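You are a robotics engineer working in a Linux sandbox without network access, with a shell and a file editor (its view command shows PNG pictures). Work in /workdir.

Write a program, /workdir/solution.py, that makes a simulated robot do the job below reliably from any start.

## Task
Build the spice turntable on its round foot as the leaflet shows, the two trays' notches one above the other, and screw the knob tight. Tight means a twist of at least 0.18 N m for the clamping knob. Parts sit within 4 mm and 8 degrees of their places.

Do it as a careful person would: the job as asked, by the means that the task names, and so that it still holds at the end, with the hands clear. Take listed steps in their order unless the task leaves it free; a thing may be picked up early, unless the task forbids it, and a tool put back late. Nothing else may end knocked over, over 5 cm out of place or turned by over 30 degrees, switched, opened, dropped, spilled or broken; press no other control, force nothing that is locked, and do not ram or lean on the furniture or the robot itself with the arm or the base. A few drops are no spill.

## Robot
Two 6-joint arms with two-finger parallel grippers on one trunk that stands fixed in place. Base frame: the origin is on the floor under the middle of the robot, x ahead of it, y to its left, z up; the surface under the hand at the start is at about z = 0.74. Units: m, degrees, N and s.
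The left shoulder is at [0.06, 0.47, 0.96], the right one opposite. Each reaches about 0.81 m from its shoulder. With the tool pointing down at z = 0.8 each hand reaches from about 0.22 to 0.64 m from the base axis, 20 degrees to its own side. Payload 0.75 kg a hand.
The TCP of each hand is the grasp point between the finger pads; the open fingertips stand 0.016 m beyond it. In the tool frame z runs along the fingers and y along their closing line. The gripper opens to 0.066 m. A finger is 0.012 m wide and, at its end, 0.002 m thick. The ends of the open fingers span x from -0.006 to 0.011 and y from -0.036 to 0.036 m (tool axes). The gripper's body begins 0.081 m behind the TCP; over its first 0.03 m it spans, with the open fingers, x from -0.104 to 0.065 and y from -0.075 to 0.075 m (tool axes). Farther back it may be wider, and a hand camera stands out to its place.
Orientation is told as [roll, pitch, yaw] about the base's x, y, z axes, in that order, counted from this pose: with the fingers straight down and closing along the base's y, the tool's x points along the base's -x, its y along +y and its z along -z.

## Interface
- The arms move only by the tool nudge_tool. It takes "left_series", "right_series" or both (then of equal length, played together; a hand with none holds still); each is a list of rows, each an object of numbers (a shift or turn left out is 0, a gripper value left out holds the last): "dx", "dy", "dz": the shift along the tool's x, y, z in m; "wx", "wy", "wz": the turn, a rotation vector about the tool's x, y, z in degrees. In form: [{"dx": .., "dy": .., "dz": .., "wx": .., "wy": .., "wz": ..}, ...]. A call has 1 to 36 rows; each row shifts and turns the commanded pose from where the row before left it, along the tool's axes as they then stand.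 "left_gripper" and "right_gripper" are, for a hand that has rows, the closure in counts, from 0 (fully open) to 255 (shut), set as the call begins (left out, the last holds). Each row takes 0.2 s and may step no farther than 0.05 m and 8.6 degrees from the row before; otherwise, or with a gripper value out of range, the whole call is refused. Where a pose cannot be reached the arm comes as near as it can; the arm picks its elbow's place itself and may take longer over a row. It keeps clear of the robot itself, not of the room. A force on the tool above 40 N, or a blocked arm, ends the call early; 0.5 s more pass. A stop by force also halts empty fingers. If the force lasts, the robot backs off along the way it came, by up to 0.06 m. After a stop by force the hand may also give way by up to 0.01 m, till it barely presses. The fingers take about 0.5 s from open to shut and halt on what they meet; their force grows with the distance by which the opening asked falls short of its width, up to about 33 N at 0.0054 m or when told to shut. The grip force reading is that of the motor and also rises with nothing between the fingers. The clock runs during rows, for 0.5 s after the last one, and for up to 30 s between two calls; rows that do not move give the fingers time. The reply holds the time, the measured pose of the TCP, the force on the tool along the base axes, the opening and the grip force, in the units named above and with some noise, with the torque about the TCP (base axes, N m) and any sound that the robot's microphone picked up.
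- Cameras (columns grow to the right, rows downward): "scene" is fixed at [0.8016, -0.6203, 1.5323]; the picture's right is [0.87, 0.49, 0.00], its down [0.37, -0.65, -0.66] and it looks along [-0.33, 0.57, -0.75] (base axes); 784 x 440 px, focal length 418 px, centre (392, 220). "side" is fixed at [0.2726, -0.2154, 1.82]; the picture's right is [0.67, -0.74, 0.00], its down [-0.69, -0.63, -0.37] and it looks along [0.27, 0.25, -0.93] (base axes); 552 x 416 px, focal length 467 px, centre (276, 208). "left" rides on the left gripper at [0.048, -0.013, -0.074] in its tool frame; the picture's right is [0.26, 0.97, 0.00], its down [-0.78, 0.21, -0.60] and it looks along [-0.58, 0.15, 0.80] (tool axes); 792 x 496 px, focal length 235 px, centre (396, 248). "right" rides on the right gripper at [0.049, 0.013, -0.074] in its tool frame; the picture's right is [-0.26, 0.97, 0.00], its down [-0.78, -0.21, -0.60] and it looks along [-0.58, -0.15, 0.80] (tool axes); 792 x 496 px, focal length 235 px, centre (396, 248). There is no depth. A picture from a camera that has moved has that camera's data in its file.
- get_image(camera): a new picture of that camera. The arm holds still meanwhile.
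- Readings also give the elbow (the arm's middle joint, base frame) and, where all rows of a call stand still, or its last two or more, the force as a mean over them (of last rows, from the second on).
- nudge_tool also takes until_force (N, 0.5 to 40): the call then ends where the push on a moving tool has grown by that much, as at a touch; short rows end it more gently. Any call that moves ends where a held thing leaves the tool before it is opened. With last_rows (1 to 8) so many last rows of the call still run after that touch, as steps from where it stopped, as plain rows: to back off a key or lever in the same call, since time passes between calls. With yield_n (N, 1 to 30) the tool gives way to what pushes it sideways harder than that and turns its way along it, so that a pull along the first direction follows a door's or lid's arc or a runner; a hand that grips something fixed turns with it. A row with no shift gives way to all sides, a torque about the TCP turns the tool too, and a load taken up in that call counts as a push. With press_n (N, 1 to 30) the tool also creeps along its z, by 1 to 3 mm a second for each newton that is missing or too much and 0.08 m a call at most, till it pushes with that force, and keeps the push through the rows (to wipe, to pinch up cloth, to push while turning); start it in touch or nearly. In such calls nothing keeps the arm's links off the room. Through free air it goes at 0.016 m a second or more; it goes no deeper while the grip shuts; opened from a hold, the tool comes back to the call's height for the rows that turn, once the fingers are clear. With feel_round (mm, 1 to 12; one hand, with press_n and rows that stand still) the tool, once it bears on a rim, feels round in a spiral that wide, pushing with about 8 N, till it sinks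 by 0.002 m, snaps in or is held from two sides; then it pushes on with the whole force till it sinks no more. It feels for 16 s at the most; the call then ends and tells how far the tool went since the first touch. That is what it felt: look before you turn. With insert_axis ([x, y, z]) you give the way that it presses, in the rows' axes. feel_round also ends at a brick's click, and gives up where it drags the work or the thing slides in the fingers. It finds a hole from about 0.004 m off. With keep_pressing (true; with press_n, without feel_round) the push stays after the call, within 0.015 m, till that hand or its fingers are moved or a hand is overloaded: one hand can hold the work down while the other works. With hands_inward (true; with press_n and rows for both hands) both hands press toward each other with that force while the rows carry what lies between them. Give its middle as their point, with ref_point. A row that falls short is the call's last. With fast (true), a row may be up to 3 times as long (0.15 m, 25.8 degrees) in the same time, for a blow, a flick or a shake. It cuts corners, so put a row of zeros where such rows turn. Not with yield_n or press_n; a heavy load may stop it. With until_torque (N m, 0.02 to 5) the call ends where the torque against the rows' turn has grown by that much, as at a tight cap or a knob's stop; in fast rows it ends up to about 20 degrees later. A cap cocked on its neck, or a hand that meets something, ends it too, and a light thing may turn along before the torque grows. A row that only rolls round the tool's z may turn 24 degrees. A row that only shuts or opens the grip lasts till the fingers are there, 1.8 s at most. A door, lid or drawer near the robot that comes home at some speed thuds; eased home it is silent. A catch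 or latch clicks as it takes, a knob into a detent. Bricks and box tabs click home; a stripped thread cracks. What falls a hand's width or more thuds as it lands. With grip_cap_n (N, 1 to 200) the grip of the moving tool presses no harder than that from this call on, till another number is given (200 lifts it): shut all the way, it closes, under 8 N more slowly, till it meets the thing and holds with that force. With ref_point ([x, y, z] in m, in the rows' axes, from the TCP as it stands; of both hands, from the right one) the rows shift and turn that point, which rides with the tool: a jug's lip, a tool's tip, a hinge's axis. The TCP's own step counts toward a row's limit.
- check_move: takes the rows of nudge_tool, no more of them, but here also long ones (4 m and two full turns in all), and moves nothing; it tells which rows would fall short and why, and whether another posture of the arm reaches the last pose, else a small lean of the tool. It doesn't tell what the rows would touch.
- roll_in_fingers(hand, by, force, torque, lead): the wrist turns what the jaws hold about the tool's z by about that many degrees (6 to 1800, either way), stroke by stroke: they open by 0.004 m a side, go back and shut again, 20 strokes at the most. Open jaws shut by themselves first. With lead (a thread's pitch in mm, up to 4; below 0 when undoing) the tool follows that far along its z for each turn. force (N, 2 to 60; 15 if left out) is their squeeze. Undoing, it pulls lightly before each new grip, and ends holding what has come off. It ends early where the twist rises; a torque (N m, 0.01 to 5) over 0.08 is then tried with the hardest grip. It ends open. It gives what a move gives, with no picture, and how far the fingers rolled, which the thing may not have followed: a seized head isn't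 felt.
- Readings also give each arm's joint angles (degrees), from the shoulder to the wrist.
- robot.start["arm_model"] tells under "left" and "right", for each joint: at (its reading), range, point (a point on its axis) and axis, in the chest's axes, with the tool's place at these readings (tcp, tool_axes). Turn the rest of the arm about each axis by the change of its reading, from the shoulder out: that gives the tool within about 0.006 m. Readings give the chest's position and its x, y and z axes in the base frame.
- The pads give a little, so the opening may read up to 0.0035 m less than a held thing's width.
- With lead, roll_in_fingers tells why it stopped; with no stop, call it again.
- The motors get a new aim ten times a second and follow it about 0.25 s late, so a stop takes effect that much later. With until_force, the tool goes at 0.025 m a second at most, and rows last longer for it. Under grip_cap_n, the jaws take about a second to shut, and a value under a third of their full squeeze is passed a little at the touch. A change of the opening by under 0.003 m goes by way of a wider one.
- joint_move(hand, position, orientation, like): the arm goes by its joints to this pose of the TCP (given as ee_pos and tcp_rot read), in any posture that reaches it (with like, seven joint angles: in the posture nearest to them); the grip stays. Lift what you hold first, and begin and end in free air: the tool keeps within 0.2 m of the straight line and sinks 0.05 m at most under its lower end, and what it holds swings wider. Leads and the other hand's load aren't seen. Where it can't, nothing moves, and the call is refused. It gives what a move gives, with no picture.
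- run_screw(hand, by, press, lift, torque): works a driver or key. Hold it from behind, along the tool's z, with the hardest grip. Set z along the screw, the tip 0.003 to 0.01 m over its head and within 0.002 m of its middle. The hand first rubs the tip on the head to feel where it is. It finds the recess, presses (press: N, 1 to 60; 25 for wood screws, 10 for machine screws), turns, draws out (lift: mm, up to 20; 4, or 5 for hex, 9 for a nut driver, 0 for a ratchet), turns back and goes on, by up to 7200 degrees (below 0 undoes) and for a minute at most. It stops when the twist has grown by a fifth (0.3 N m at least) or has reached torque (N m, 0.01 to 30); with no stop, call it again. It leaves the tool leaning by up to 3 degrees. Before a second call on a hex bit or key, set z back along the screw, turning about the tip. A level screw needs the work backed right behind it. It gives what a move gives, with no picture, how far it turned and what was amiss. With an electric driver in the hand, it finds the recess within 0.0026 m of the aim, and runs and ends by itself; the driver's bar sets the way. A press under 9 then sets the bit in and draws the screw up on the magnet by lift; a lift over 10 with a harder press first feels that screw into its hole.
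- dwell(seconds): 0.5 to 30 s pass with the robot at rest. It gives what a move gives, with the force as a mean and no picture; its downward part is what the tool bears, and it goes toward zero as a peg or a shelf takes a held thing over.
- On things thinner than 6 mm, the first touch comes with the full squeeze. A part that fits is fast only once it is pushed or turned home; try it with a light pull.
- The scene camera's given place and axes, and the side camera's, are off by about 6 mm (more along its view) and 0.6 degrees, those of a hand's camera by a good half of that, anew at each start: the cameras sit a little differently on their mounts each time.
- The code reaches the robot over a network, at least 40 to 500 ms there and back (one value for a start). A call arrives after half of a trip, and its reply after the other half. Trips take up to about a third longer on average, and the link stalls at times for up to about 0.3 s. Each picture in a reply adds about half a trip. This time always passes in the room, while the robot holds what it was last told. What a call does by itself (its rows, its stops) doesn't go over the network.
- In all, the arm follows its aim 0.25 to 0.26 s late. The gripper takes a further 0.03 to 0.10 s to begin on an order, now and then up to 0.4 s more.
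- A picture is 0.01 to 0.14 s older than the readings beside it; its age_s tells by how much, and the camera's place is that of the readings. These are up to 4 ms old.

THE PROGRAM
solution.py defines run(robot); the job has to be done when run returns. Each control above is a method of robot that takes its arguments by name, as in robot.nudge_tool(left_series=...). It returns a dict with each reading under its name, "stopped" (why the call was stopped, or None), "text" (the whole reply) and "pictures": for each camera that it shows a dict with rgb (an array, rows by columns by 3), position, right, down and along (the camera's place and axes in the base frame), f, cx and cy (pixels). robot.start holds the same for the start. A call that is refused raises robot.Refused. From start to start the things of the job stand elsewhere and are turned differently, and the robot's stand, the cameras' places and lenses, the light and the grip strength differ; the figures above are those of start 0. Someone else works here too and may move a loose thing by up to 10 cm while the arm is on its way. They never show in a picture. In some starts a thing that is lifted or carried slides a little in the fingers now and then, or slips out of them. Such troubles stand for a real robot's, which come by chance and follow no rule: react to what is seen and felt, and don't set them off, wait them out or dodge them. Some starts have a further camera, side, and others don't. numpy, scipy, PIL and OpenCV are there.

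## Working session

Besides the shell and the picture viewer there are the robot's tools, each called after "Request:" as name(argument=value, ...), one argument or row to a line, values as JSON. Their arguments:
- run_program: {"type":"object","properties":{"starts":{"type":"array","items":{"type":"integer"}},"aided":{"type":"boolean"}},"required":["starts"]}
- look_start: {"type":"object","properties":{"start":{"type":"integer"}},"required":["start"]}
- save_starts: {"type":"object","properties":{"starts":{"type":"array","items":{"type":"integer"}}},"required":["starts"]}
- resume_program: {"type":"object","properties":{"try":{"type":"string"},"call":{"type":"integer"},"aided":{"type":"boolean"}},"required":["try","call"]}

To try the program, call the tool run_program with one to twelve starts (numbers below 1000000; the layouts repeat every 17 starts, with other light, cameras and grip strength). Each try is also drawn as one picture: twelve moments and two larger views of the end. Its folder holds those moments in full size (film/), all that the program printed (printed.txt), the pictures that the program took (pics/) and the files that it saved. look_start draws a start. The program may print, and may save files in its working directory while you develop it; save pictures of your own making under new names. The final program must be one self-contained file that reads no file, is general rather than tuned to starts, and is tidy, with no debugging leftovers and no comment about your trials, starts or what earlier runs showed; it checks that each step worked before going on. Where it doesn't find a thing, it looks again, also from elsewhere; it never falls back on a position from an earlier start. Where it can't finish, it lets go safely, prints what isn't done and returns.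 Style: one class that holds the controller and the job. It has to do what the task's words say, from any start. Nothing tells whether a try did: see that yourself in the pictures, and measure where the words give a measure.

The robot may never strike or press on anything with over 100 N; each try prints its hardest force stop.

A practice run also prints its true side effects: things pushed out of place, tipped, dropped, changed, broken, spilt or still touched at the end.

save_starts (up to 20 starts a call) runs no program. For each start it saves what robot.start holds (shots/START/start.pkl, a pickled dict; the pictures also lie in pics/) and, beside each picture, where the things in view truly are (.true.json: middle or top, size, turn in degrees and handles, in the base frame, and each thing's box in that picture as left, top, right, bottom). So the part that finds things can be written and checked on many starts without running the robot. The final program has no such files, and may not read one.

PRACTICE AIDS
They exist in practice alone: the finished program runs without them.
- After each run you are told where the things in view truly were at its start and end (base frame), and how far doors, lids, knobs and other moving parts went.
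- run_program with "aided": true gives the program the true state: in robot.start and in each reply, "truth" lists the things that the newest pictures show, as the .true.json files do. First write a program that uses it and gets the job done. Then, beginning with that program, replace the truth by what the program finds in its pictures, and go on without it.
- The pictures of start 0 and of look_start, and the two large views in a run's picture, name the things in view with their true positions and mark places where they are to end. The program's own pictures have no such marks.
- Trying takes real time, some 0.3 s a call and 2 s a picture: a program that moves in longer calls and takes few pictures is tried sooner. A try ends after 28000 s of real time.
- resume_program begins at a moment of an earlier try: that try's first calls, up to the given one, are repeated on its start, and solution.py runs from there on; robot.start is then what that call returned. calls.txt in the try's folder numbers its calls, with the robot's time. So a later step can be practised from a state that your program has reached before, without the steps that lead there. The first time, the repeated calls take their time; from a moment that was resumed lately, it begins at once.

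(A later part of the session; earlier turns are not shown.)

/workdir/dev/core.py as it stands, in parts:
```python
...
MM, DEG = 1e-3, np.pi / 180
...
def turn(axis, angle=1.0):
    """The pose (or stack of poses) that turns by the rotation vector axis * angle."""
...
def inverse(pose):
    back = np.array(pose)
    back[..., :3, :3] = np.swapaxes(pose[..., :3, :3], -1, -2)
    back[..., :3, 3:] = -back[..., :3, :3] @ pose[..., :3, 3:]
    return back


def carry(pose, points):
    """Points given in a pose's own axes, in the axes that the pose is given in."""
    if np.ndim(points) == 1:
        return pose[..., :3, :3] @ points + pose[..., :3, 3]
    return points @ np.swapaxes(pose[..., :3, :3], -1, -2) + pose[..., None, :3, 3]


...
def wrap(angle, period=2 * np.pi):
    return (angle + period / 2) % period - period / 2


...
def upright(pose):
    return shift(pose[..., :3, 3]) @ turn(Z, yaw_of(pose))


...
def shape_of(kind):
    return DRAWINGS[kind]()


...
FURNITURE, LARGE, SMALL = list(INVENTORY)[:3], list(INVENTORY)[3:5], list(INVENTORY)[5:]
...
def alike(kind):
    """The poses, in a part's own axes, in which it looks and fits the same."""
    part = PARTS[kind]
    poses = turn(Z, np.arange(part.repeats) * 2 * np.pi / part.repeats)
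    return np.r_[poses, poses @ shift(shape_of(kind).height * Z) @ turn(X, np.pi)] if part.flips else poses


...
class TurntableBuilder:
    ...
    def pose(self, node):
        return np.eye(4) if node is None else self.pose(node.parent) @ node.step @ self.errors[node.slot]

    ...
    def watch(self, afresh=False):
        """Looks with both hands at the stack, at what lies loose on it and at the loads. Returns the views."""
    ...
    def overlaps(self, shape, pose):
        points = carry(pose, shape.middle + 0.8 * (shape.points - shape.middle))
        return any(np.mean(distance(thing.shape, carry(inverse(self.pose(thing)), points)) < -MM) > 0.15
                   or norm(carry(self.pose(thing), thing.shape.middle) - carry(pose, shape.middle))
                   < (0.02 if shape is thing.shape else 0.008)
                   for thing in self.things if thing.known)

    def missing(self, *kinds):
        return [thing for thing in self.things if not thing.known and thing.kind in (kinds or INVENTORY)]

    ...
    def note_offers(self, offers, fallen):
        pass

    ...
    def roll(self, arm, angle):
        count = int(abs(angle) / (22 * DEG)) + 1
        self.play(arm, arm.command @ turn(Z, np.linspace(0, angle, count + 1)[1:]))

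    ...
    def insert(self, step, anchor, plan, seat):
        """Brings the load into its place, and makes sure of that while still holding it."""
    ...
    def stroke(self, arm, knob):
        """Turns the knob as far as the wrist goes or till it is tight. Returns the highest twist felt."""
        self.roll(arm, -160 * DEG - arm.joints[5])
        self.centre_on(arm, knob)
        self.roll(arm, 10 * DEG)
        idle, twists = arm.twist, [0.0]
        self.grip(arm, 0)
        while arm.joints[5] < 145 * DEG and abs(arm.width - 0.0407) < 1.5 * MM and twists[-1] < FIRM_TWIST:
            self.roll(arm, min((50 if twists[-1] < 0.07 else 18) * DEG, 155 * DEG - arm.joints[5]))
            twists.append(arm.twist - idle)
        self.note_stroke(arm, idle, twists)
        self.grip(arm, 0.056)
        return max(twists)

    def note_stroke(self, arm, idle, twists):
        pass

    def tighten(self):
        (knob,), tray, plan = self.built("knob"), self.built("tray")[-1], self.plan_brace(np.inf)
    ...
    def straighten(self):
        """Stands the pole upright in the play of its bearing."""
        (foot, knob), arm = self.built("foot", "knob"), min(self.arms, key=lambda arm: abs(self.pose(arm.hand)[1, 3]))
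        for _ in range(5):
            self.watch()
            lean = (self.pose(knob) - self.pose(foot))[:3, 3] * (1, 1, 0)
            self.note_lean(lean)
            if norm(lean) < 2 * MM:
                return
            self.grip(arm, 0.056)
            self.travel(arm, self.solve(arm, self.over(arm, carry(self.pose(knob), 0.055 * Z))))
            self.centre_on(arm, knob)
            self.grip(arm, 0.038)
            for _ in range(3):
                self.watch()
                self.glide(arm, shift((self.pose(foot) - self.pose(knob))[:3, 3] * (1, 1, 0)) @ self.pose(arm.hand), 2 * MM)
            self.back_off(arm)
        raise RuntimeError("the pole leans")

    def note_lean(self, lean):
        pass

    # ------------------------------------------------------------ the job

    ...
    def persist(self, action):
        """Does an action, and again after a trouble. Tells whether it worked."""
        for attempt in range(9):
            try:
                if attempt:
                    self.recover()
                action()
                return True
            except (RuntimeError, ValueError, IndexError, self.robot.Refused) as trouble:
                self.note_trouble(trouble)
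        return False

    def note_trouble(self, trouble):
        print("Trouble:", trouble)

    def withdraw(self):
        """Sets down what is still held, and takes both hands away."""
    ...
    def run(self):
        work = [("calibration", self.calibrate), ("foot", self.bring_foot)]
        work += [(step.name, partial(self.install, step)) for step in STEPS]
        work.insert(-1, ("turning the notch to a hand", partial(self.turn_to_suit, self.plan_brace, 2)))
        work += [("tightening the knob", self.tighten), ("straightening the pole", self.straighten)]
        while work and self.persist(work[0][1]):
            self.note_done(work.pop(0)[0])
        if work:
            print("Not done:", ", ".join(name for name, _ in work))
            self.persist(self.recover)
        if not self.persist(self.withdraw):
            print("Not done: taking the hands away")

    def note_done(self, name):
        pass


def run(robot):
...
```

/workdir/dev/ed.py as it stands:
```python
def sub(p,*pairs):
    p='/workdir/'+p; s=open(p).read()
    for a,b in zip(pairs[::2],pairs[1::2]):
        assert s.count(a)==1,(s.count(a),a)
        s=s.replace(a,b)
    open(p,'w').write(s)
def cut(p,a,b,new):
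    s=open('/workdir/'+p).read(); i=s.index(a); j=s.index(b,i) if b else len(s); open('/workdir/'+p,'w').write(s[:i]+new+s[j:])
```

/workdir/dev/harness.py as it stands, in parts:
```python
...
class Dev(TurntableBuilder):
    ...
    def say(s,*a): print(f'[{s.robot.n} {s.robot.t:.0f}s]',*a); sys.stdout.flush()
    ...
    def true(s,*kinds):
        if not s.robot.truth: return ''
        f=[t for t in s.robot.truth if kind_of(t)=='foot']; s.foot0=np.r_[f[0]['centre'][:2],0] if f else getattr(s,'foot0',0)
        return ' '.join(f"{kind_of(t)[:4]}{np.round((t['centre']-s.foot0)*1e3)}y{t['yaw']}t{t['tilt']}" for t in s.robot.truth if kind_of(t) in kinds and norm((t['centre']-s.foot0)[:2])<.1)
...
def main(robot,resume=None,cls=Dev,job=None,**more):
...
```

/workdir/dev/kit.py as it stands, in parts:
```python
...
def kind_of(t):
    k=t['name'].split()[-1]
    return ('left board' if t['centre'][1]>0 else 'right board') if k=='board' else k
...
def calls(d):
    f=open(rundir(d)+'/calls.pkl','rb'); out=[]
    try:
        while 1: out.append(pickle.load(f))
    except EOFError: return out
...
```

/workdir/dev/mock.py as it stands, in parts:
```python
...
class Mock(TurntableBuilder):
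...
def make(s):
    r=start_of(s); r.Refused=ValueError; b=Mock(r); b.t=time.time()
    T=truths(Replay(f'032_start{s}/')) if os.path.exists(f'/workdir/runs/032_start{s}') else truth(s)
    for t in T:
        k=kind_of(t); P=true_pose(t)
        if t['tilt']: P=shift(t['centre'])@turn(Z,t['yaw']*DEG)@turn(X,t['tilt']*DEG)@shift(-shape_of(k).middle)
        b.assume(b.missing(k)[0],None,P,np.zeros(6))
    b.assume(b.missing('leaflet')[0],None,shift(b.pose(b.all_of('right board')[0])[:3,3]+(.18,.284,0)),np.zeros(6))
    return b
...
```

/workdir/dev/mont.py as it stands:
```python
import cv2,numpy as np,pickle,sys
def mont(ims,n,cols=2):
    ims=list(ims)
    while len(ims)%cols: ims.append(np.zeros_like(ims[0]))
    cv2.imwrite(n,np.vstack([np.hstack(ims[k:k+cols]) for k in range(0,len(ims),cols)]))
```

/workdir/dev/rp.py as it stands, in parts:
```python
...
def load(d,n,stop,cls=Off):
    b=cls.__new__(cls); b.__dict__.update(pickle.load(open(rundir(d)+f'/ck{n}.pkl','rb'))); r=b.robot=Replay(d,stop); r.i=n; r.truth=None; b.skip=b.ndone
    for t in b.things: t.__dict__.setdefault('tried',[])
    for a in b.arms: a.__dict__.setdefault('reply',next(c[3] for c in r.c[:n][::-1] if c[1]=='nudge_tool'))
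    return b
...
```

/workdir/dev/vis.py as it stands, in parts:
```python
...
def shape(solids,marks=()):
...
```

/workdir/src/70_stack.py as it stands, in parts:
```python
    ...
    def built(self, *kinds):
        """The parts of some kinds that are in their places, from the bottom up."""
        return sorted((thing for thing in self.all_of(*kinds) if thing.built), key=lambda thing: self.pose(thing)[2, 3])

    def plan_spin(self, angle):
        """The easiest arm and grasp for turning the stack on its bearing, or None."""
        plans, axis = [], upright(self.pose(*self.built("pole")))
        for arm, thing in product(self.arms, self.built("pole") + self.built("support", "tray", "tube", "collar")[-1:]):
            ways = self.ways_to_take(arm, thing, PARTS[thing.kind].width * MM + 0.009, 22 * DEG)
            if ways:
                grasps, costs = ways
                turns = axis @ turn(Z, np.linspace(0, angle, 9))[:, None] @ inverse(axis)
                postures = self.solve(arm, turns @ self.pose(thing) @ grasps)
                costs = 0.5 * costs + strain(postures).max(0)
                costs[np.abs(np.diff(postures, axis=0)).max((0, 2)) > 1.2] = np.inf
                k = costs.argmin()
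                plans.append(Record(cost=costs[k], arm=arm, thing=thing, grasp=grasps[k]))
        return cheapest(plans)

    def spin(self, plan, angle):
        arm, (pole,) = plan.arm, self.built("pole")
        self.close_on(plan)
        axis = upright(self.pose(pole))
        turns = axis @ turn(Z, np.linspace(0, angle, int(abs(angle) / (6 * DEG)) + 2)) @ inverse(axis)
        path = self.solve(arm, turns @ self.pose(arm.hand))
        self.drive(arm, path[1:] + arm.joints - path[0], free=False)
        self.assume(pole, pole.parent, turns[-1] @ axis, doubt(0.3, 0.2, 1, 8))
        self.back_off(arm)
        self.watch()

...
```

```bash
cd /workdir && cat dev/harness.py; cat g l m dev/tr.py
```

```text
from kit import *
import traceback
U=doubt(1,1,1,1)
START=int(os.getcwd().split('start')[-1]) if 'start' in os.getcwd() else 0
class Counter:
    def __init__(s,r): s.r=r; s.start=r.start; s.Refused=r.Refused; s.n=0; s.t=0; s.f=open('calls.pkl','wb'); s.truth=r.start.get('truth'); pickle.dump(r.start,open('start.pkl','wb'))
    def __getattr__(s,k):
        def f(**a):
            if os.path.exists('/workdir/STOP') or os.path.exists('STOP') or s.n>=s.most: raise SystemError('stopped')
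            s.n+=1; r=getattr(s.r,k)(**a); s.t=r.get('t',s.t); s.truth=r.get('truth') or s.truth
            pickle.dump((s.n,k,a,{**r,'pictures':{c:{**p,'rgb':None} for c,p in (r.get('pictures') or {}).items()}}),s.f); s.f.flush()
            if k!='get_image':
                ex=[l for l in r['text'].split('\n') if not l.startswith(('left_','right_','t:','chest','stop','head pan')) and 'joints allow' not in l]
                if ex or r['stopped']: print('   !!',s.n,k,r['stopped'],ex)
            return r
        return f
    most=2000
def err(T,kind,pose):
    ts=[t for t in T or [] if kind_of(t)==kind]
    if not ts: return ''
    c=carry(pose,shape_of(kind).middle); t=min(ts,key=lambda t:norm(c-t['centre']))
    return f"e{norm(c-t['centre'])*1e3:.0f}"+(f"t{t['tilt']}" if t['tilt'] else '')
class Dev(TurntableBuilder):
    loud=False; skip=0; until=None; most_troubles=12
    def say(s,*a): print(f'[{s.robot.n} {s.robot.t:.0f}s]',*a); sys.stdout.flush()
    watching=False
    def draw(s,v): cv2.imwrite(f'o{v.n:04d}.jpg',picture(s,v))
    def look(s,name):
        s.qs=[]; v=super().look(name); v.n=s.robot.n; s.say('look',name,len(s.qs),' '.join(f'{k[:4]}{int(q*100)}' for k,q in s.qs if q<.45)); s.qs=None
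        s.pending=getattr(s,'pending',[])+[v]; return v
    def flush(s):
        for v in getattr(s,'pending',[]): s.aim_views([v]); s.draw(v)
        s.pending=[]
    def send(s,*a,**k): s.flush(); return super().send(*a,**k)
    def follow(s,things,views,node,slacks):
        p0=s.pose(node); q=super().follow(things,views,node,slacks)
        if getattr(s,'qs',None) is not None: s.qs.append((things[0].kind,q))
        else: s.say('  fit','stack' if len(things)>1 else things[0].kind,int(q*100),[int(100*s.match(s.trace(things,[v]))) for v in views] if len(things)==1 else '',np.round(to_twist(s.errors[node.slot] if node not in s.things else inverse(p0)@s.pose(node))/U,1))
        return q
    def find_heading(s,p,views):
        y=yaw_of(s.pose(p)); super().find_heading(p,views); s.say('  heading',round(wrap(yaw_of(s.pose(p))-y)/DEG,1),int(100*s.match(s.trace(s.stack(),views))))
    def line_up(s,arm,anchor,place,within):
        super().line_up(arm,anchor,place,within); T=s.robot.truth
        if T:
            def off(th):
                c=carry(s.pose(th),th.shape.middle); ts=[t for t in T if kind_of(t)==th.kind]
                if not ts: return np.full(4,np.nan)
                t=min(ts,key=lambda t:norm(c-t['centre'])); return np.r_[(c-t['centre'])*1e3,wrap(yaw_of(s.pose(th))/DEG-t['yaw'],90)]
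            s.say('# lined',arm.held.kind,'vision error',np.round(off(arm.held)-off(anchor),1))
    def drive(s,arm,path,free=True):
        want=s.tool_at(arm,path[-1]); p0=s.pose(arm.hand); super().drive(arm,path,free); M=s.pose(arm.hand)
        s.say('move' if free else 'push',arm.name[0],len(path),'by',np.round((want-p0)[:3,3]*1e3,1),'err',np.round((M-want)[:3,3]*1e3,1),round(norm(to_twist(inverse(want)@M)[3:])/DEG,1),'F',arm.force,'w',round(arm.width*1e3,1))
    def close_on(s,p,spare=False):
        s.say('# take',p.thing.kind,p.arm.name,f'cost {getattr(p,"cost",-1):.1f} lean',round(float(np.arctan2(-p.grasp[2,0],abs(p.grasp[2,2]))/DEG)),'drop',getattr(p,'drop',''),s.pose(p.thing)[:3,3]); super().close_on(p,spare)
    def put_aside(s,p): s.say('# aside',p.thing.kind); return super().put_aside(p)
    def nudge(s,p): s.say('## nudge',p.thing.kind,p.arm.name,(s.pose(p.thing)@p.ends)[:,:3,3].ravel()); return super().nudge(p)
    chance={}; drop_now=False; drops=0
    def bring_over(s,arm,*a):
        s.dice=getattr(s,'dice',None) or np.random.default_rng(START)
        s.drop_now=s.dice.random()<s.chance.get(arm.held.kind,s.chance.get('*',0))*(.3 if arm.held.dropped else 1)
        try: super().bring_over(arm,*a)
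        finally: s.drop_now=False
    def play(s,arm,poses):
        if s.drop_now and arm.held:
            s.drop_now=False; k=max(int(len(poses)*s.dice.uniform(.15,1)),1); super().play(arm,poses[:k])
            s.say('## TEST DROP',arm.held.kind,s.pose(arm.held)[:3,3]); s.grip(arm,arm.width+.012); s.grip(arm,0); poses=poses[k-1:k]
        super().play(arm,poses)
    def lift(s,arm):
        r=super().lift(arm); s.say('# lifted',arm.held.kind,r,err(s.robot.truth,arm.held.kind,s.pose(arm.held)),'T',round(tilt_of(s.pose(arm.held))/DEG)); return r
    def spin(s,p,a): s.say('# spin',round(a/DEG)); super().spin(p,a)
    def study(s,w,views):
        r=super().study(w,views)
        s.say('## study',''.join(str(int(v.good)) for v in views),' '.join(f"{t.kind[:4]}:{err(s.robot.truth,t.kind,s.pose(t))+('T%d'%(tilt_of(s.pose(t))/DEG) if tilt_of(s.pose(t))>.04 else '') if t.known else 'MISSING'}" for t in w)); return r
    def note_offers(s,offers,fallen):
        for kind in dict.fromkeys(o.kind for o in offers):
            if kind in SMALL: s.say('offer',kind[:5],' | '.join(f"{'F'+str(round(tilt_of(o.pose)/DEG)) if fallen else ''} {o.spot[:2]} {err(s.robot.truth,kind,o.pose)} q{o.worth:.2f}" for o in offers if o.kind==kind))
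    def true(s,*kinds):
        if not s.robot.truth: return ''
        f=[t for t in s.robot.truth if kind_of(t)=='foot']; s.foot0=np.r_[f[0]['centre'][:2],0] if f else getattr(s,'foot0',0)
        return ' '.join(f"{kind_of(t)[:4]}{np.round((t['centre']-s.foot0)*1e3)}y{t['yaw']}t{t['tilt']}" for t in s.robot.truth if kind_of(t) in kinds and norm((t['centre']-s.foot0)[:2])<.1)
    def sits(s,step,anchor):
        r=super().sits(step,anchor)
        if r: s.say('## seat',step.name,s.true(step.kind))
        return r
    def hand_over(s,t): s.say('## hand over',t.give.thing.kind,round(t.cost,1)); return super().hand_over(t)
    def note_stroke(s,a,idle,tw): s.say('# stroke',idle,np.array(tw[1:]),'w',round(a.width*1e3,1),s.true('knob','pole'))
    def note_lean(s,l): s.say('## lean',l*1e3,s.true('knob','pole'))
    def note_trouble(s,e):
        s.flush(); s.say('### TROUBLE',e,[f.name for f in traceback.extract_tb(e.__traceback__)][1:]); s.most_troubles-=1
        if s.most_troubles<0: raise SystemError('too many troubles')
    def persist(s,action):
        return True if s.skip else super().persist(action)
    def note_done(s,name):
        if s.skip: s.skip-=1; return
        s.flush(); s.ndone=getattr(s,'ndone',0)+1; s.say('=== done',name,'cpu',round(time.process_time()))
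        pickle.dump({k:v for k,v in s.__dict__.items() if k not in('robot','skip','most_troubles','until')},open(f'ck{s.robot.n}.pkl','wb'))
        if name==s.until: raise SystemError('until')
def main(robot,resume=None,cls=Dev,job=None,**more):
    out=sys.stdout; sys.stdout=open('out.txt','w'); t=time.time(); os.system('cp /workdir/dev/core.py core_used.txt')
    try:
        if resume:
            b=cls.__new__(cls); b.__dict__.update(pickle.load(open(resume,'rb'))); b.robot=Counter(robot); b.skip=b.ndone
        else: b=cls(Counter(robot))
        b.__dict__.update(more); job(b) if job else b.run()
    except Exception: print('### CRASH'); traceback.print_exc(file=sys.stdout,limit=-4)
    print('=== real',round(time.time()-t),'cpu',round(time.process_time())); sys.stdout.flush(); sys.stdout=out
#!/bin/bash
# ./g RUN [pattern] : main lines of all tries of a run
for d in /workdir/runs/${1}*; do echo "--- $(basename $d)"; grep -E "${2:-##|!!|Not done|=== real|Error}" $d/out.txt | sed 's/  */ /g; s/\[ /[/g; s/ \]/]/g; s/\. / /g; s/\.\]/]/g' | cut -c1-${W:-200}; done
#!/bin/bash
# ./l RUN from to : log lines of calls from..to
d=$(ls -d /workdir/runs/*${1} | tail -1); awk -v a=$2 -v b=$3 '{n=substr($1,2)+0} /^ +!!/{n=$2} n>=a && n<=b' $d/out.txt | sed 's/  */ /g; s/\[ /[/g; s/ \]/]/g; s/\. / /g; s/\.\]/]/g; s/ [0-9]*s\]/]/' | cut -c1-${W:-170}
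#!/usr/bin/env python3
# ./m run n1 n2 ... : montage of overlays -> v/m.jpg
import sys,glob,cv2,os; sys.path.insert(0,'/workdir/dev'); from mont import mont
d=sorted(glob.glob(f'/workdir/runs/{sys.argv[1]}*'))[-1]; W=int(os.environ.get('W',700))
mont([cv2.resize(cv2.imread(f'{d}/o{int(n):04d}.jpg'),(W,W*5//8),interpolation=cv2.INTER_AREA) for n in sys.argv[2:]],'/workdir/v/m.jpg',min(2,len(sys.argv)-2))
# python3 dev/tr.py RUN kind from to : true poses by call
import sys,glob; sys.path.insert(0,'/workdir/dev')
from kit import *
d=sorted(glob.glob(f'/workdir/runs/*{sys.argv[1]}'))[-1]; kinds=sys.argv[2].split(','); a,b=map(int,sys.argv[3:5]); f=open(d+'/calls.pkl','rb'); last=None
while True:
    try: n,k,arg,r=pickle.load(f)
    except EOFError: break
    if a<=n<=b and r.get('truth'):
        s=' '.join(f"{kind_of(t)[:4]}{np.round(np.array(t['centre'])*1e3).astype(int).tolist()}y{t['yaw']:.0f}t{t['tilt']}" for t in r['truth'] if kind_of(t) in kinds)
        if s and s!=last: print(n,round(r.get('t',0)),s.replace(', ',' ')); last=s
```

```bash
cd /workdir && cat > dev/rel.py <<'E'
# python3 dev/rel.py RUN : yaw of stack parts relative to the pole
import sys,glob; sys.path.insert(0,'/workdir/dev')
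from kit import *
for run in sys.argv[1:]:
  d=sorted(glob.glob(f'/workdir/runs/*{run}'))[-1]; f=open(d+'/calls.pkl','rb'); last=None; print('--',run)
  while True:
    try: n,k,arg,r=pickle.load(f)
    except EOFError: break
    T=r.get('truth') or []
    p=[t for t in T if kind_of(t)=='pole']
    if not p: continue
    p=p[0]
    on=sorted([t for t in T if kind_of(t) in('tray','support','tube','collar') and norm(np.subtract(t['centre'],p['centre'])[:2])<.006 and t['centre'][2]<.975],key=lambda t:t['centre'][2])
    tr=[round(wrap(t['yaw']-p['yaw'],90)) for t in on if kind_of(t)=='tray']
    key=(tr,p['yaw'])
    if tr and (last is None or len(tr)!=len(last[0]) or np.abs(np.subtract(tr,last[0])).max()>1 or abs(p['yaw']-last[1])>9):
        print(n,'pole',p['yaw'],' '.join(f"{kind_of(t)[:2]}{round(t['centre'][2]*1e3)}:{wrap(t['yaw']-p['yaw'],90):.0f}" for t in on)); last=key
E
export OMP_NUM_THREADS=1; python3 dev/rel.py 037_start64 037_start65 | cut -c1-120; grep -h "# spin" runs/037_start6[45]/out.txt; cat dev/kit.py | head -40
```

```text
-- 037_start64
261 pole -149.0 su815:0 tr968:0
415 pole -72.0 su815:-4 tr841:-4 tu882:-3 su925:4
443 pole -72.0 su815:-3 tr841:-4 tu882:-2 su925:4 tr970:0
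522 pole -71.0 su815:-4 tr841:-4 tu882:-3 su925:2 tr951:-2
612 pole -84.0 su815:-3 tr841:-3 tu882:-2 su925:3 tr951:0 co970:1
627 pole -86.0 su815:-3 tr841:-3 tu882:-2 su925:3 tr951:2 co970:1
632 pole -88.0 su815:-3 tr841:-3 tu882:-2 su925:3 tr951:4 co970:3
-- 037_start65
179 pole 105.0 su815:0 tr969:0
342 pole 141.0 su815:-3 tr841:-3 tu882:-2 su925:4
366 pole 141.0 su815:-3 tr841:-3 tu882:-2 su925:4 tr966:-1
490 pole -63.0 su815:-3 tr841:-4 tu882:-3 su925:2 tr951:-2 co970:4
543 pole -75.0 su815:-2 tr841:-3 tu882:-1 su925:4 tr951:0 co970:4
548 pole -80.0 su815:-2 tr841:-3 tu882:-1 su925:4 tr951:3 co970:4
[402 656s] # spin 80
[328 640s] # spin 40
[477 901s] # spin 160
import sys,pickle,time,os,json
sys.path.insert(0,'/workdir/dev'); sys.path.insert(0,'/workdir')
from core import *
from mont import mont
np.set_printoptions(suppress=True,linewidth=200,precision=2)
def start_of(s): return Record(start=pickle.load(open(f'/workdir/shots/{s}/start.pkl','rb')))
def kind_of(t):
    k=t['name'].split()[-1]
    return ('left board' if t['centre'][1]>0 else 'right board') if k=='board' else k
def true_pose(t): return shift([*t['centre'][:2],t['foot_top_z'][0]])@turn(Z,t['yaw']*DEG)
def from_truth(b,tr,sig=doubt(.5,.3,.1,.4)):
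    for t in tr:
        if kind_of(t) in DRAWINGS and not t['tilt']: b.add_thing(kind_of(t),true_pose(t),sig)
def picture(b,view,things=None,k=1,balls=None,crop=None):
    im=cv2.resize(np.ascontiguousarray(view.image[...,::-1]),None,fx=k,fy=k,interpolation=cv2.INTER_CUBIC); im=(255*(np.clip(im,0,255)/255.)**.75).astype(np.uint8)
    known=[t for t in b.things if t.known]; bl=[(t.shape,b.pose(t)) for t in known]+view.fingers
    for sh,po in (bl if things is None else [(t.shape,b.pose(t)) for t in things]):
        o=outline(view,sh,po,bl,most=3000)
        for u in (project(view,carry(po,o.local))[0]+.5)*k-.5: cv2.circle(im,(int(round(u[0])),int(round(u[1]))),0 if k<3 else 1,(0,255,0),-1)
    if balls is not None:
        uv,z=project(view,balls[:,:3])
        for u,d,r in zip((uv+.5)*k,z,balls[:,3]):
            if d>.02: cv2.circle(im,(int(u[0]),int(u[1])),int(r*view.focal/d*k),(0,200,255),1)
    if crop is not None:
        u=(project(view,np.array(crop[0]))[0]+.5)*k; im=cv2.getRectSubPix(im,(crop[1],crop[2]),(float(round(u[0]))+.5,float(round(u[1]))+.5))
    return np.ascontiguousarray(im[::-1,::-1]) if view.name in('left','right') else im
import glob
def rundir(d): return '/workdir/runs/'+d[:-1] if d.endswith('/') else glob.glob(f'/workdir/runs/{d}*')[0]
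def calls(d):
    f=open(rundir(d)+'/calls.pkl','rb'); out=[]
    try:
        while 1: out.append(pickle.load(f))
    except EOFError: return out
class Replay:
    """plays back a try's replies in order"""
    Refused=ValueError
    def __init__(s,d,stop=None):
        s.c=calls(d); s.d=rundir(d); s.i=0; s.stop=stop; s.start=pickle.load(open(s.d+'/start.pkl','rb')) if os.path.exists(s.d+'/start.pkl') else {}
        fs=sorted(glob.glob(s.d+'/pics/*.png'),key=lambda f:int(os.path.basename(f).split('_')[0])); g=[c for c in s.c if c[1]=='get_image']; s.files={c[0]:f for c,f in zip(g,fs[-len(g):])}
    def reply(s,n):
```

```bash
cd /workdir && cat dev/ed.py && python3 - <<'E'
import sys; sys.path.insert(0,'dev')
from ed import *
sub('src/70_stack.py','''    def plan_spin(self, angle):
        """The easiest arm and grasp for turning the stack on its bearing, or None."""
        plans, axis = [], upright(self.pose(*self.built("pole")))
''','''    def spin_way(self, angle, step):
        """The turns about the pole that lead to an angle. They end clockwise, which takes up the trays' play alike."""
        axis, stops = upright(self.pose(*self.built("pole"))), [0, *[angle + 30 * DEG] * (angle > 0), angle]
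        angles = [np.linspace(a, b, int(abs(b - a) / step) + 2)[1:] for a, b in zip(stops, stops[1:])]
        return axis @ turn(Z, np.concatenate([[0], *angles])) @ inverse(axis)

    def plan_spin(self, angle):
        """The easiest arm and grasp for turning the stack on its bearing, or None."""
        plans, turns = [], self.spin_way(angle, 20 * DEG)[:, None]
''','''                turns = axis @ turn(Z, np.linspace(0, angle, 9))[:, None] @ inverse(axis)
''','','''        axis = upright(self.pose(pole))
        turns = axis @ turn(Z, np.linspace(0, angle, int(abs(angle) / (6 * DEG)) + 2)) @ inverse(axis)
''','''        turns = self.spin_way(angle, 6 * DEG)
''','turns[-1] @ axis, doubt','turns[-1] @ upright(self.pose(pole)), doubt',
'*[angle + 30 * DEG] * (angle > 0), angle]','angle + 30 * DEG, angle] if angle > 0 else [0, angle]')
E
./build.sh; export OMP_NUM_THREADS=1; (python3 dev/mock.py 0 1 2 3 4 5 6 7 > /tmp/m1.txt 2>&1 &  python3 dev/mock.py 8 9 10 11 12 13 14 15 16 > /tmp/m2.txt 2>&1; wait); cat /tmp/m1.txt /tmp/m2.txt | cut -c1-420; ls runs/037_start64/ck* | tr '\n' ' '; grep "=== done" runs/037_start64/out.txt | tr '\n' ' '
```

```text
def sub(p,*pairs):
    p='/workdir/'+p; s=open(p).read()
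    for a,b in zip(pairs[::2],pairs[1::2]):
        assert s.count(a)==1,(s.count(a),a)
        s=s.replace(a,b)
    open(p,'w').write(s)
def cut(p,a,b,new):
    s=open('/workdir/'+p).read(); i=s.index(a); j=s.index(b,i) if b else len(s); open('/workdir/'+p,'w').write(s[:i]+new+s[j:])
== 0 (0.03, ['pole', 'tube', 'bearing'], 38, -30) ASIDE:polL0.4/35 (0.03, ['tube', 'bearing'], 38, -30) ASIDE:tubL0.4/30 (0.03, ['bearing'], 38, -30) ASIDE:beaR1.0/15 (0.03, [], 38, -30) fooL8.9/50 beaR1.6/10 polL0.4/25 
  noway 0.025 [-24. -11.  38. -34.  55.  83.] [ 25. -12.  47. -24.  68. 127.] [30. 30. 30. 30. 27. 12.  6.  0. -4. -3.  4. 15.] [ 0.3  -0.2   0.96]
supR1.5/50 traL2.1/30 divL0.9/25 divR0.6/25 tubL0.3/30 supL0.5/30 SPIN80:supL0.2/20 traR0.8/30 divR0.4/20 divL0.6/15 colL1.0/20 SPIN120:colL0.6/15 knoR1.0/10 brace ('right', np.float64(1.0)) | calls 476 38 s
== 1 (-0.03, ['bearing', 'collar'], 5, 0) ASIDE:beaL0.9/15 (-0.03, ['collar'], 5, 0) ASIDE:colR1.3/25 (-0.03, [], 5, 0) fooL1.5/25 beaL1.6/10 polR0.2/35 supL1.6/50 traR1.6/30 divL1.4/30 divR0.6/25 tubL0.3/30 supR0.8/35 traL1.5/25 divR0.5/20 divL3.5/-30 colR1.2/20 SPIN40:colR0.4/20 knoL1.9/10 brace ('left', np.float64(0.7)) | calls 451 19 s
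== 2 (-0.03, ['collar'], 30, 15) ASIDE:colR1.2/25 (-0.03, [], 30, 15) fooR5.2/45 beaL1.7/10 polL5.4/70 supL1.7/50 traR2.3/40 divR0.6/25 divR0.6/25 tubL0.3/30 supR0.2/30 SPIN80:supR0.3/20 NUDGE:
  TROUBLE search ['install', 'prepare', 'located', 'search']
| calls 272 14 s
== 3 (-0.03, ['bearing', 'collar'], 52, -15) ASIDE:beaL0.9/15 (-0.03, ['collar'], 52, -15) ASIDE:colR1.6/25 (-0.03, [], 52, -15) fooL6.9/45 beaL1.6/10 polR0.3/35 supR1.6/50 traL2.2/40 divR0.6/25 divR0.6/25 tubL0.3/30 supL0.3/30 traR0.8/30 divL1.9/25 divL1.1/25 colR1.1/20 knoR0.5/5 brace ('left', np.float64(2.0)) | calls 433 20 s
== 4 (-0.03, ['support', 'bearing'], 29, 0) ASIDE:supL0.6/30 (-0.03, ['bearing'], 29, 0) ASIDE:beaR1.3/20 (-0.03, [], 29, 0) fooL3.7/35 beaR1.5/10 polR0.3/40 supL1.5/50 traL2.2/40 divR0.6/25 divR0.6/25 tubL0.3/30 supL0.3/30 traR0.8/30 divL1.9/35 divL1.0/25 colR1.1/20 knoR0.5/5 brace ('left', np.float64(1.7)) | calls 430 18 s
== 5 (0.03, ['support'], 8, 0) ASIDE:supR0.7/30 (0.03, [], 8, 0) fooL2.9/35 beaL1.5/10 polR0.2/35 supL1.5/50 traL2.0/40 divR0.6/30 divR0.7/30 tubL0.3/30 supR0.3/25 traR1.1/25 divL0.7/15 divL0.7/15 colR1.1/20 SPIN160:colL0.8/15 knoL0.6/-10 brace ('right', np.float64(0.8)) | calls 424 26 s
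== 6 (-0.03, [], 6, 0) fooL1.1/20 beaL1.6/10 polR0.1/35 supR2.5/35 traL2.4/30 divR0.6/25 divR0.6/25 tubL0.4/30 supL0.7/35 traR1.6/35 divL2.1/35 divL1.3/20 colR1.1/20 knoR1.6/20 brace ('left', np.float64(0.9)) | calls 383 20 s
== 7 (0.06, ['knob'], 43, -30) ASIDE:knoL1.3/-10 (0.06, [], 43, -30) fooL7.2/45 beaL1.7/10 polR0.2/35 supL1.5/50 traR1.9/30 divR0.6/25 divR0.6/25 tubL0.5/30 supR0.5/30 traL0.7/30 divL0.5/15 divL0.5/20 colR1.3/25 SPIN160:colL0.5/20 knoL0.5/0 brace ('right', np.float64(0.9)) | calls 427 23 s
== 8 (-0.03, [], 2, 0) fooL1.1/15 beaL1.5/10 polL0.4/40 supR1.5/50 traL2.4/40 divL0.7/25 divR0.8/25 tubL0.3/30 supL0.2/30 traR1.3/35 divR0.5/20 divL0.5/20 colR1.9/35 SPIN120:colR0.4/20 knoR0.6/-10 brace ('left', np.float64(0.7)) | calls 393 37 s
== 9 (-0.03, ['bearing'], 21, 0) ASIDE:beaL1.1/15 (-0.03, [], 21, 0) fooL4.2/35 beaL1.6/10 polR0.4/40 supL1.5/50 traL1.7/30 divL1.0/25 divR0.6/25 tubL0.3/30 SPIN-80:tubR0.4/20 supR1.3/35 traR1.0/25 divR0.4/20 divL0.5/15 colR0.9/25 SPIN120:colR0.4/20 knoR0.6/5 brace ('left', np.float64(0.7)) | calls 438 19 s
== 10 (0.06, ['support'], 17, 0) ASIDE:supR1.1/25 (0.06, [], 17, 0) fooL5.4/25 beaL1.5/10 polR0.3/35 supL1.7/50 traL2.0/30 divR0.6/30 divR0.7/30 tubL0.6/30 supR0.4/30 traR1.8/20 divL0.6/15 divL0.6/15 colR1.1/25 SPIN160:colL0.5/20 knoR1.3/15 brace ('right', np.float64(0.9)) | calls 426 19 s
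== 11 (-0.03, ['bearing', 'knob'], 17, 0) ASIDE:knoR0.7/0 (-0.03, ['bearing'], 17, 0) ASIDE:beaL0.8/15 (-0.03, [], 17, 0) fooL3.1/30 beaL1.6/10 polL1.1/50 supR1.5/50 traL2.5/40 divL0.8/25 divR0.6/25 tubL1.7/-50 supL0.2/30 SPIN-40:polR0.6/20 traR1.0/35 divR0.4/20 divL0.5/15 colR1.0/20 SPIN160:colR0.5/15 knoR0.5/5 brace ('left', np.float64(0.7)) | calls 452 28 s
== 12 (0.03, ['bearing'], 19, -15) ASIDE:beaL1.2/15 (0.03, [], 19, -15) fooL6.0/40 beaL1.6/10 polR0.2/35 supL1.5/50 traL2.1/40 divR0.6/25 divR0.6/25 tubL2.7/55 supR0.2/30 traR1.1/25 divL0.5/20 divL0.5/20 colR1.3/20 SPIN160:colL0.8/10 knoR4.4/50 brace ('right', np.float64(0.7)) | calls 430 22 s
== 13 (-0.03, ['support', 'collar'], 49, -15) ASIDE:supL0.7/25 (-0.03, ['collar'], 49, -15) ASIDE:colL1.8/20 (-0.03, [], 49, -15) fooL6.8/45 beaL1.6/10 polR0.2/30 supL1.5/50 traR1.8/40 divL0.9/25 divR0.6/25 tubL0.4/30 supL0.3/25 SPIN80:supR0.2/20 traL0.7/30 divR0.4/20 divL1.0/25 colL1.3/25 knoR2.1/25 brace ('left', np.float64(0.9)) | calls 451 17 s
== 14 (0.03, [], 4, 0) fooL3.1/15 beaL1.5/10 polL5.6/75 supL1.7/50 traL2.0/40 divR0.6/25 divR0.6/25 tubL0.5/30 supR0.7/30 traR1.5/25 divL0.6/15 divL0.6/20 colR1.2/20 SPIN160:colL0.7/15 knoR3.4/30 brace ('right', np.float64(0.8)) | calls 401 22 s
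== 15 (-0.03, ['knob'], 2, 0) ASIDE:knoR0.9/0 (-0.03, [], 2, 0) fooL1.3/20 ASIDE:beaL4.0/40 beaL1.7/10 polR0.3/40 supL2.0/50 traL1.6/30 divL1.2/25 divR0.6/30 tubL0.3/30 supR1.2/20 traR1.1/25 divR0.5/20 SPIN40:traR0.3/20 divL1.6/20 colR1.1/20 knoR0.5/5 brace ('left', np.float64(0.7)) | calls 438 24 s
== 16 (0.03, ['knob'], 1, 0) ASIDE:knoL1.1/0 (0.03, [], 1, 0) fooL1.3/20 beaL2.1/10 polR3.6/70 supL2.1/30 traL2.0/40 divR0.6/30 divR0.7/30 tubL1.1/40 supR0.3/30 traR2.0/25 divL0.6/15 divL0.6/15 colR1.1/20 SPIN160:colL0.7/15 knoL0.5/5 brace ('right', np.float64(0.9)) | calls 418 26 s
runs/037_start64/ck146.pkl runs/037_start64/ck176.pkl runs/037_start64/ck206.pkl runs/037_start64/ck239.pkl runs/037_start64/ck269.pkl runs/037_start64/ck307.pkl runs/037_start64/ck343.pkl runs/037_start64/ck374.pkl runs/037_start64/ck402.pkl runs/037_start64/ck451.pkl runs/037_start64/ck489.pkl runs/037_start64/ck528.pkl runs/037_start64/ck557.pkl runs/037_start64/ck591.pkl runs/037_start64/ck6.pkl runs/037_start64/ck716.pkl runs/037_start64/ck718.pkl [6 11s] === done calibration cpu 2 [146 275s] === done foot cpu 84 [176 319s] === done bearing cpu 88 [206 365s] === done pole cpu 96 [239 422s] === done lower support cpu 102 [269 477s] === done lower tray cpu 113 [307 524s] === done first divider cpu 119 [343 570s] === done second divider cpu 125 [374 617s] === done tube cpu 129 [402 656s] === done upper support cpu 133 [451 734s] === done upper tray cpu 142 [489 783s] === done third divider cpu 150 [528 836s] === done fourth divider cpu 158 [557 883s] === done collar cpu 165 [557 883s] === done turning the notch to a hand cpu 165 [591 937s] === done knob cpu 172 [716 1118s] === done tightening the knob cpu 181 [718 1118s] === done straightening the pole cpu 182 
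```

```bash
cd /workdir && cat src/47_find.py
```

```text
    # ------------------------------------------------------------ finding

    def keep(self, view):
        """Gives a view a copy of its camera's node, so that it stays good when the arm moves on."""
        node = self.add_node(None, view.pose, np.zeros(6))
        copy = np.linalg.solve(self.motion(node)[:, self.span(node)], self.motion(view.camera))
        self.covariance[self.span(node)] = copy @ self.covariance
        self.covariance[:, self.span(node)] = self.covariance @ copy.T
        view.camera, view.live = node, False
        return view

    def mask(self, view):
        """Notes where a view is not covered by the arms or the leaflet, and where no known edge lies."""
        free = np.ones(view.image.shape[:2], np.float32)
        for pixel, depth, radius in zip(*project(view, view.balls[:, :3]), view.balls[:, 3]):
            if depth > 0.03:
                cv2.circle(free, pixel.astype(int).tolist(), int(radius * view.focal / depth), 0, -1)
        known = [(thing.shape, self.pose(thing)) for thing in self.things if thing.known]
        for shape, pose in view.fingers + [item for item in known if item[0] is shape_of("leaflet")]:
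            corners, depths = project(view, carry(pose, shape.faces))
            for face in np.rint(corners[depths.min(1) > 4 * MM]).astype(np.int32):
                cv2.fillConvexPoly(free, face, 0)
        view.uncovered = cv2.erode(free, np.ones((7, 7)), borderValue=0)
        view.tints = tints(view)
        for shape, pose in known:
            pixels = project(view, carry(pose, outline(view, shape, pose, known, 2500).local))[0]
            free[tuple(np.rint(pixels).astype(int).T[::-1])] = 0
            if len(pixels) and shape.breadth < 0.045:
                cv2.fillConvexPoly(free, cv2.convexHull(np.int32(pixels)), 0)
        view.unexplained = view.uncovered * cv2.erode(free, np.ones((5, 5)))

    def ground_heights(self, kind, shelf):
        """For each cell of the ground, the height of the table, of a broader thing on it, or of a shelf above it."""
        heights = np.where(GROUND[..., 0] < STAND_EDGE, STAND, TABLE)
        for thing in self.things:
            floor = {"left board": 0.012, "right board": 0.012, "tray": 0.004, "foot": 0.0125}.get(thing.kind)
            broader = thing.shape.breadth > 1.55 * shape_of(kind).breadth
            if thing.known and floor and broader and (thing is shelf or not thing.parent):
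                pose = self.pose(thing)
                level = np.dstack([GROUND, np.full(heights.shape, pose[2, 3] + floor / 2)]).reshape(-1, 3)
                inside = distance(thing.shape, carry(inverse(upright(pose)), level)).reshape(heights.shape) < 0
                heights[inside] = np.maximum(heights[inside], pose[2, 3] + floor)
        return heights

    def candidates(self, kind, views, heights, area, fallen):
        """The likeliest poses of a shape: many are drawn by chance, and the best ones bred on."""
        shape, random = shape_of(kind), self.random
        if "board" in kind:
            chances = over_ground(wood, views, heights) * ((GROUND[..., 1] > 0) == ("left" in kind))
        else:
            chances = over_ground(lambda view: clutter(view, kind), views, heights)
        chances = cv2.GaussianBlur(chances * area, (0, 0), shape.breadth / 3 / CELL).ravel() ** 4 + 1e-12
        count = 15000 if fallen else 8000
        places = GROUND.reshape(-1, 2)[random.choice(len(chances), count, p=chances / chances.sum())]
        tilts = random.choice([0, 15, 30, 45, 60, 75, 90, 90, 90, 120, 180] if shape.height < 0.1 else [87, 90], count) * fallen
        poses = (shift(np.c_[places, np.zeros(count)]) @ turn(Z, random.uniform(0, 7, count))
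                 @ turn(X, tilts * DEG) @ shift(-shape.middle))
        blurs = np.geomspace(max(shape.breadth / 8, 3 * MM), 1.2 * MM, 6 + 2 * fallen)

        def rated(poses, blur):
            poses = at_rest(shape, poses, heights)
            return poses, likeness(views, kind, poses, blur)[0] * value_at(area, carry(poses, shape.middle))

        poses, scores = rated(poses, blurs[0])
        for stage, blur in enumerate(blurs):
            best = poses[leaders(shape, poses, scores, blur * (stage + 1) / 2, max(40 >> stage, 6))]
            twists = random.normal(size=(len(best), 1200 // len(best), 6))
            twists *= doubt(blur / MM, 0, 1.5 * fallen * blur / shape.radius / DEG, blur / shape.breadth / DEG)
            twists[:, ::4] *= (0.2, 0.2, 0, 0.2, 0.2, 0)
            twists[:, ::4, 5] = random.integers(0, 24, twists[:, ::4].shape[:2]) * 15 * DEG
            twists[:, 0] = 0
            brood = shift(twists[..., :3]) @ best[:, None] @ shift(shape.middle) @ turn(twists[..., 3:]) @ shift(-shape.middle)
            poses, scores = rated(brood.reshape(-1, 4, 4), blur)
            winners = scores.reshape(len(best), -1).argmax(1) + np.arange(len(best)) * twists.shape[1]
            poses, scores = poses[winners], scores[winners]
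        return poses[leaders(shape, poses, scores, 0.02, len(self.missing(kind)) + 1)]

    def try_out(self, thing, pose, deviations, views, need):
        """Fits a missing thing near a pose in the views that show it best, and returns the match."""
        self.assume(thing, None, pose, deviations)
        views = [view for view in views if presence(thing.shape, (inverse(pose) @ view.pose)[:3, 3]) > 0.7]
        traces = sorted(self.trace([thing], views), key=lambda trace: -len(trace.local) * trace.gap)
        quality = self.fit([thing], [trace.view for trace in traces[:4]], need, 1 + 8 * thing.shape.breadth)
        self.loosen(thing, np.minimum(deviations / 3, doubt(1, 1, 2, 0.05 / thing.shape.breadth)))
        thing.known = False
        thing.known = quality >= need and not self.overlaps(thing.shape, self.pose(thing))
        return quality

    def overlaps(self, shape, pose):
        points = carry(pose, shape.middle + 0.8 * (shape.points - shape.middle))
        return any(np.mean(distance(thing.shape, carry(inverse(self.pose(thing)), points)) < -MM) > 0.15
                   or norm(carry(self.pose(thing), thing.shape.middle) - carry(pose, shape.middle))
                   < (0.02 if shape is thing.shape else 0.008)
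                   for thing in self.things if thing.known)

    def missing(self, *kinds):
        return [thing for thing in self.things if not thing.known and thing.kind in (kinds or INVENTORY)]

    def find(self, kinds, views, fallen=False, shelf=None):
        """Finds what is missing of some kinds, the best matches first. Returns spots worth a closer look."""
        kinds, offers = [kind for kind in kinds if self.missing(kind)], []
        self.aim_views(views)
        for view in views if kinds else ():
            self.mask(view)
        for kind in kinds:
            heights = self.ground_heights(kind, shelf)
            if shelf:
                area = cv2.dilate(np.float32(np.abs(heights - self.pose(shelf)[2, 3] - 2 * MM) < 2.1 * MM), np.ones((9, 9)))
            else:
                area = table_top(views) if kind in SMALL else np.float32(heights < STAND)
            poses = np.array([*self.candidates(kind, views, heights, area, fallen), *self.last_poses(kind) * (not fallen)])
            for pose, colour in zip(poses, likeness(views, kind, poses, MM)[1]):
                steady = not fallen and (kind in FURNITURE or pose[2, 3] < value_at(heights, pose[:3, 3]) + MM)
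                deviations = doubt(40, 12, 2, 10) if kind == "tray" else doubt(40, 0.5, 0.2, 10) if steady else doubt(40, 40, 8, 10)
                worth = self.try_out(self.missing(kind)[0], pose, deviations, views, np.inf)
                strayed = min((norm((pose - last)[:2, 3]) for last in self.last_poses(kind)), default=0)
                worth -= max(0.45 - colour, 0) * (kind in TINTS) + np.clip(strayed - 0.17, 0, 0.08)
                offers.append(Record(kind=kind, pose=pose, deviations=deviations, worth=worth, spot=carry(pose, shape_of(kind).middle),
                                     odd=fallen or kind == "divider"))
        offers.sort(key=lambda offer: -offer.worth)
        self.note_offers(offers, fallen)
        for offer in offers:
            sure = not offer.odd or min(norm(offer.spot - view.pose[:3, 3]) for view in views) < 0.2 + 2 * shape_of(offer.kind).radius
            if sure and offer.worth >= (0.47 if offer.kind in FURNITURE else 0.53) and self.missing(offer.kind) and not self.overlaps(shape_of(offer.kind), offer.pose):
                self.try_out(self.missing(offer.kind)[0], offer.pose, offer.deviations, views, FAIR_MATCH)
        return list({offer.kind: offer.spot for offer in offers[::-1] if self.missing(offer.kind)}.values())

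    def note_offers(self, offers, fallen):
        pass

    def find_in_racks(self, views):
        for board, x in product(self.all_of("left board", "right board"), (0.06, 0.115)):
            rack = self.pose(board) @ shift((-x if "left" in board.kind else x, -0.115, 0.012)) @ turn(Z, np.pi / 2)
            if self.missing("divider") and not self.built("foot") and board.known and not self.overlaps(shape_of("divider"), rack):
                self.try_out(self.missing("divider")[0], rack, doubt(8, 0.5, 1.5, 1), views, FAIR_MATCH)

    def all_of(self, *kinds):
        return [thing for thing in self.things if thing.kind in kinds]

    def last_poses(self, *kinds):
        """Where missing things were last seen, if they ever were."""
        return [self.pose(thing) for thing in self.missing(*kinds) if self.pose(thing)[2, 3] > 0]

    def register(self, view):
        """Corrects a view's pose by the large things in it, and tells whether that worked."""
        things = [thing for thing in self.all_of(*FURNITURE, *LARGE) if thing.known and thing.parent is None]
        return any(self.fit(things, [view], GOOD_MATCH) >= GOOD_MATCH for _ in range(4))

    def study(self, wanted, views):
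        """Finds wanted things in views, the large ones first. Returns spots worth a closer look."""
        for kinds in (LARGE, FURNITURE, LARGE):
            for view in views:
                view.good = view.good or self.register(view)
            for thing in wanted:
                thing.known &= thing.kind not in kinds
            good = [view for view in views if view.good]
            spots = self.find(kinds, good)
        if all(self.cameras[view.name].arm is None for view in good):
            return spots
        self.find_in_racks(good)
        spots += self.find(SMALL, good) + self.find(SMALL + ["tray"], good, fallen=True)
        for shelf in self.built("tray") + self.all_of("stand"):
            spots += self.find({thing.kind for thing in wanted if thing.dropped}, good, fallen=True, shelf=shelf)
        return spots

    def lookouts(self, spots):
        """Arms and postures for a close look at each of the spots, high enough for what is missing."""
        floor = TABLE + 0.06 + max(thing.shape.height for thing in self.missing(*PARTS) or self.all_of("tube"))
        for spot, arm in product(spots, self.arms):
            ahead = spot - arm.shoulder[:3, 3]
            away, lean, aside = np.array(list(product((0.11, 0.16, 0.22, 0.3), (10, -10, 30, 50), (-30, 0, 30)))).T
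            tools = (shift(spot) @ turn(Z, np.arctan2(ahead[1], ahead[0]) + aside * DEG) @ turn(Y, -lean * DEG)
                     @ POINTING_DOWN @ shift(np.outer(away, (0.2, 0, -1))))
            postures = self.solve(arm, tools)
            costs = strain(postures) + away / 0.05 + np.abs(lean) / 40
            costs[(self.clearance(arm, postures) < 0.025) | (tools[:, 2, 3] < floor)] = np.inf
            for side in (-30, 30) if spot[1] * arm.side >= 0 else ():
                if np.isfinite(costs.min()):
                    yield arm, postures[np.argmin(costs + np.abs(aside - side) / 20)]

    def tour(self):
        """Arms and postures for looking over the whole table from above."""
        for arm, (x, y, lean) in product(self.arms, ((0.48, 0.12, 20), (0.31, 0.12, 0), (0.55, 0.37, 15), (0.34, 0.4, 0))):
            yield arm, self.overhead(arm, x, y, lean)

    def overhead(self, arm, x=0.34, y=0.4, lean=0):
        heading = turn(Z, (y - 0.47) * arm.side)
        return self.solve(arm, shift((x, y * arm.side, 1.045)) @ heading @ turn(Y, -lean * DEG) @ POINTING_DOWN)

    def gather(self, lookouts):
        """New views from those of the lookouts that have a clear way, and from the fixed cameras."""
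        views = []
        for arm, posture in lookouts:
            if self.clearance(arm, posture[None])[0] > 0.02 and self.route(arm, posture) is not None:
                self.travel(arm, posture)
                self.open_wide(arm)
                views.append(self.keep(self.take_view(arm.name)))
        return views + [self.keep(self.take_view(name)) for name, camera in self.cameras.items() if not camera.arm]

    def search(self):
        """Looks for all that is missing: where it was last, over the whole table, and closely at likely spots."""
        wanted, views, count = self.missing(), [], len(self.nodes)
        spots = [np.r_[pose[:2, 3], TABLE] for pose in self.last_poses(*PARTS)]
        for thing in wanted:
            thing.misses = 0
        try:
            for attempt in range(7):
                if self.missing(*PARTS):
                    views += self.gather(self.tour() if attempt in (1, 4) else self.lookouts(spots[:4]))
                    spots = self.study(wanted, views)
        finally:
            self.drop_nodes(count)
        for thing, tray in product(wanted, self.built("tray")):
            x, y, z = carry(inverse(self.pose(tray)) @ self.pose(thing), thing.shape.middle)
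            if thing.known and np.hypot(x, y) < 0.105 and z > 0:
                self.assume(thing, tray, self.pose(thing), doubt(2, 2, 3, 3))
```

```bash
cd /workdir && cp -r src /tmp/src_038 && python3 - <<'E'
import sys; sys.path.insert(0,'dev')
from ed import *
sub('src/47_find.py','''        self.note_offers(offers, fallen)
''','','''    def note_offers(self, offers, fallen):
        pass

''','',
'''                offers.append(Record(kind=kind, pose=pose, deviations=deviations, worth=worth, spot=carry(pose, shape_of(kind).middle),
                                     odd=fallen or kind == "divider"))
''','''                offers.append(Record(kind=kind, pose=pose, deviations=deviations, worth=worth,
                                     spot=carry(pose, shape_of(kind).middle)))
''',
'''            sure = not offer.odd or min(norm(offer.spot - view.pose[:3, 3]) for view in views) < 0.2 + 2 * shape_of(offer.kind).radius
            if sure and offer.worth >= (0.47 if offer.kind in FURNITURE else 0.53) and self.missing(offer.kind) and not self.overlaps(shape_of(offer.kind), offer.pose):
''','''            shape, doubtful = shape_of(offer.kind), fallen or offer.kind == "divider"
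            close = min(norm(offer.spot - view.pose[:3, 3]) for view in views) < 0.2 + 2 * shape.radius
            if ((close or not doubtful) and offer.worth >= (0.47 if offer.kind in FURNITURE else 0.53)
                    and self.missing(offer.kind) and not self.overlaps(shape, offer.pose)):
''')
sub('src/70_stack.py','''        self.note_stroke(arm, idle, twists)
''','','''    def note_stroke(self, arm, idle, twists):
        pass

''','','''            lean = (self.pose(knob) - self.pose(foot))[:3, 3] * (1, 1, 0)
            self.note_lean(lean)
            if norm(lean) < 2 * MM:
''','''            if norm((self.pose(knob) - self.pose(foot))[:2, 3]) < 2 * MM:
''','''
    def note_lean(self, lean):
        pass
''','')
sub('src/80_job.py','''                self.note_trouble(trouble)
''','''                print("Trouble:", trouble)
''','''    def note_trouble(self, trouble):
        print("Trouble:", trouble)

''','','''            self.note_done(work.pop(0)[0])
''','''            print("Done:", work.pop(0)[0])
''','''
    def note_done(self, name):
        pass
''','')
cut('dev/harness.py','    def note_offers','    def true(','')
cut('dev/harness.py','    def note_stroke','    def note_trouble','''    def roll(s,a,g): super().roll(a,g); s.tw=getattr(s,'tw',[])+[a.twist]
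    def stroke(s,a,k):
        s.tw=[]; r=super().stroke(a,k); s.say('# stroke',round(r,2),np.array(s.tw[1:]),s.true('knob','pole')); return r
    def straighten(s):
        s.watch(); s.say('## lean',s.true('knob','pole','tray')); super().straighten()
''')
sub('dev/harness.py','''        b.__dict__.update(more);''','''        hook(b); b.__dict__.update(more);''')
open('dev/kit.py','a').write('''
def hook(b):
    import core
    core.print=lambda *a: b.note_trouble(a[1]) if a[0]=='Trouble:' else b.note_done(a[1]) if a[0]=='Done:' else print(*a)
''')
sub('dev/mock.py','b=Mock(r);','b=Mock(r); hook(b);')
E
./build.sh; grep -n "note_" dev/core.py; awk 'length>130' dev/core.py | wc -l; awk 'length>120' dev/core.py | wc -l; python3 -m pyflakes dev/core.py 2>&1 | head; export OMP_NUM_THREADS=1; python3 dev/mock.py 6 | cut -c1-100
cat > solution.py <<'E'
import sys;sys.path.insert(0,'/workdir/dev')
from harness import *
def run(robot): main(robot,resume='/workdir/runs/037_start64/ck402.pkl',until='upper tray')
E
```

```text
6
32
python3.13: No module named pyflakes
== 6 (-0.03, [], 6, 0) fooL1.1/20 beaL1.6/10 polR0.1/35 supR2.5/35 traL2.4/30 divR0.6/25 divR0.6/25 
```

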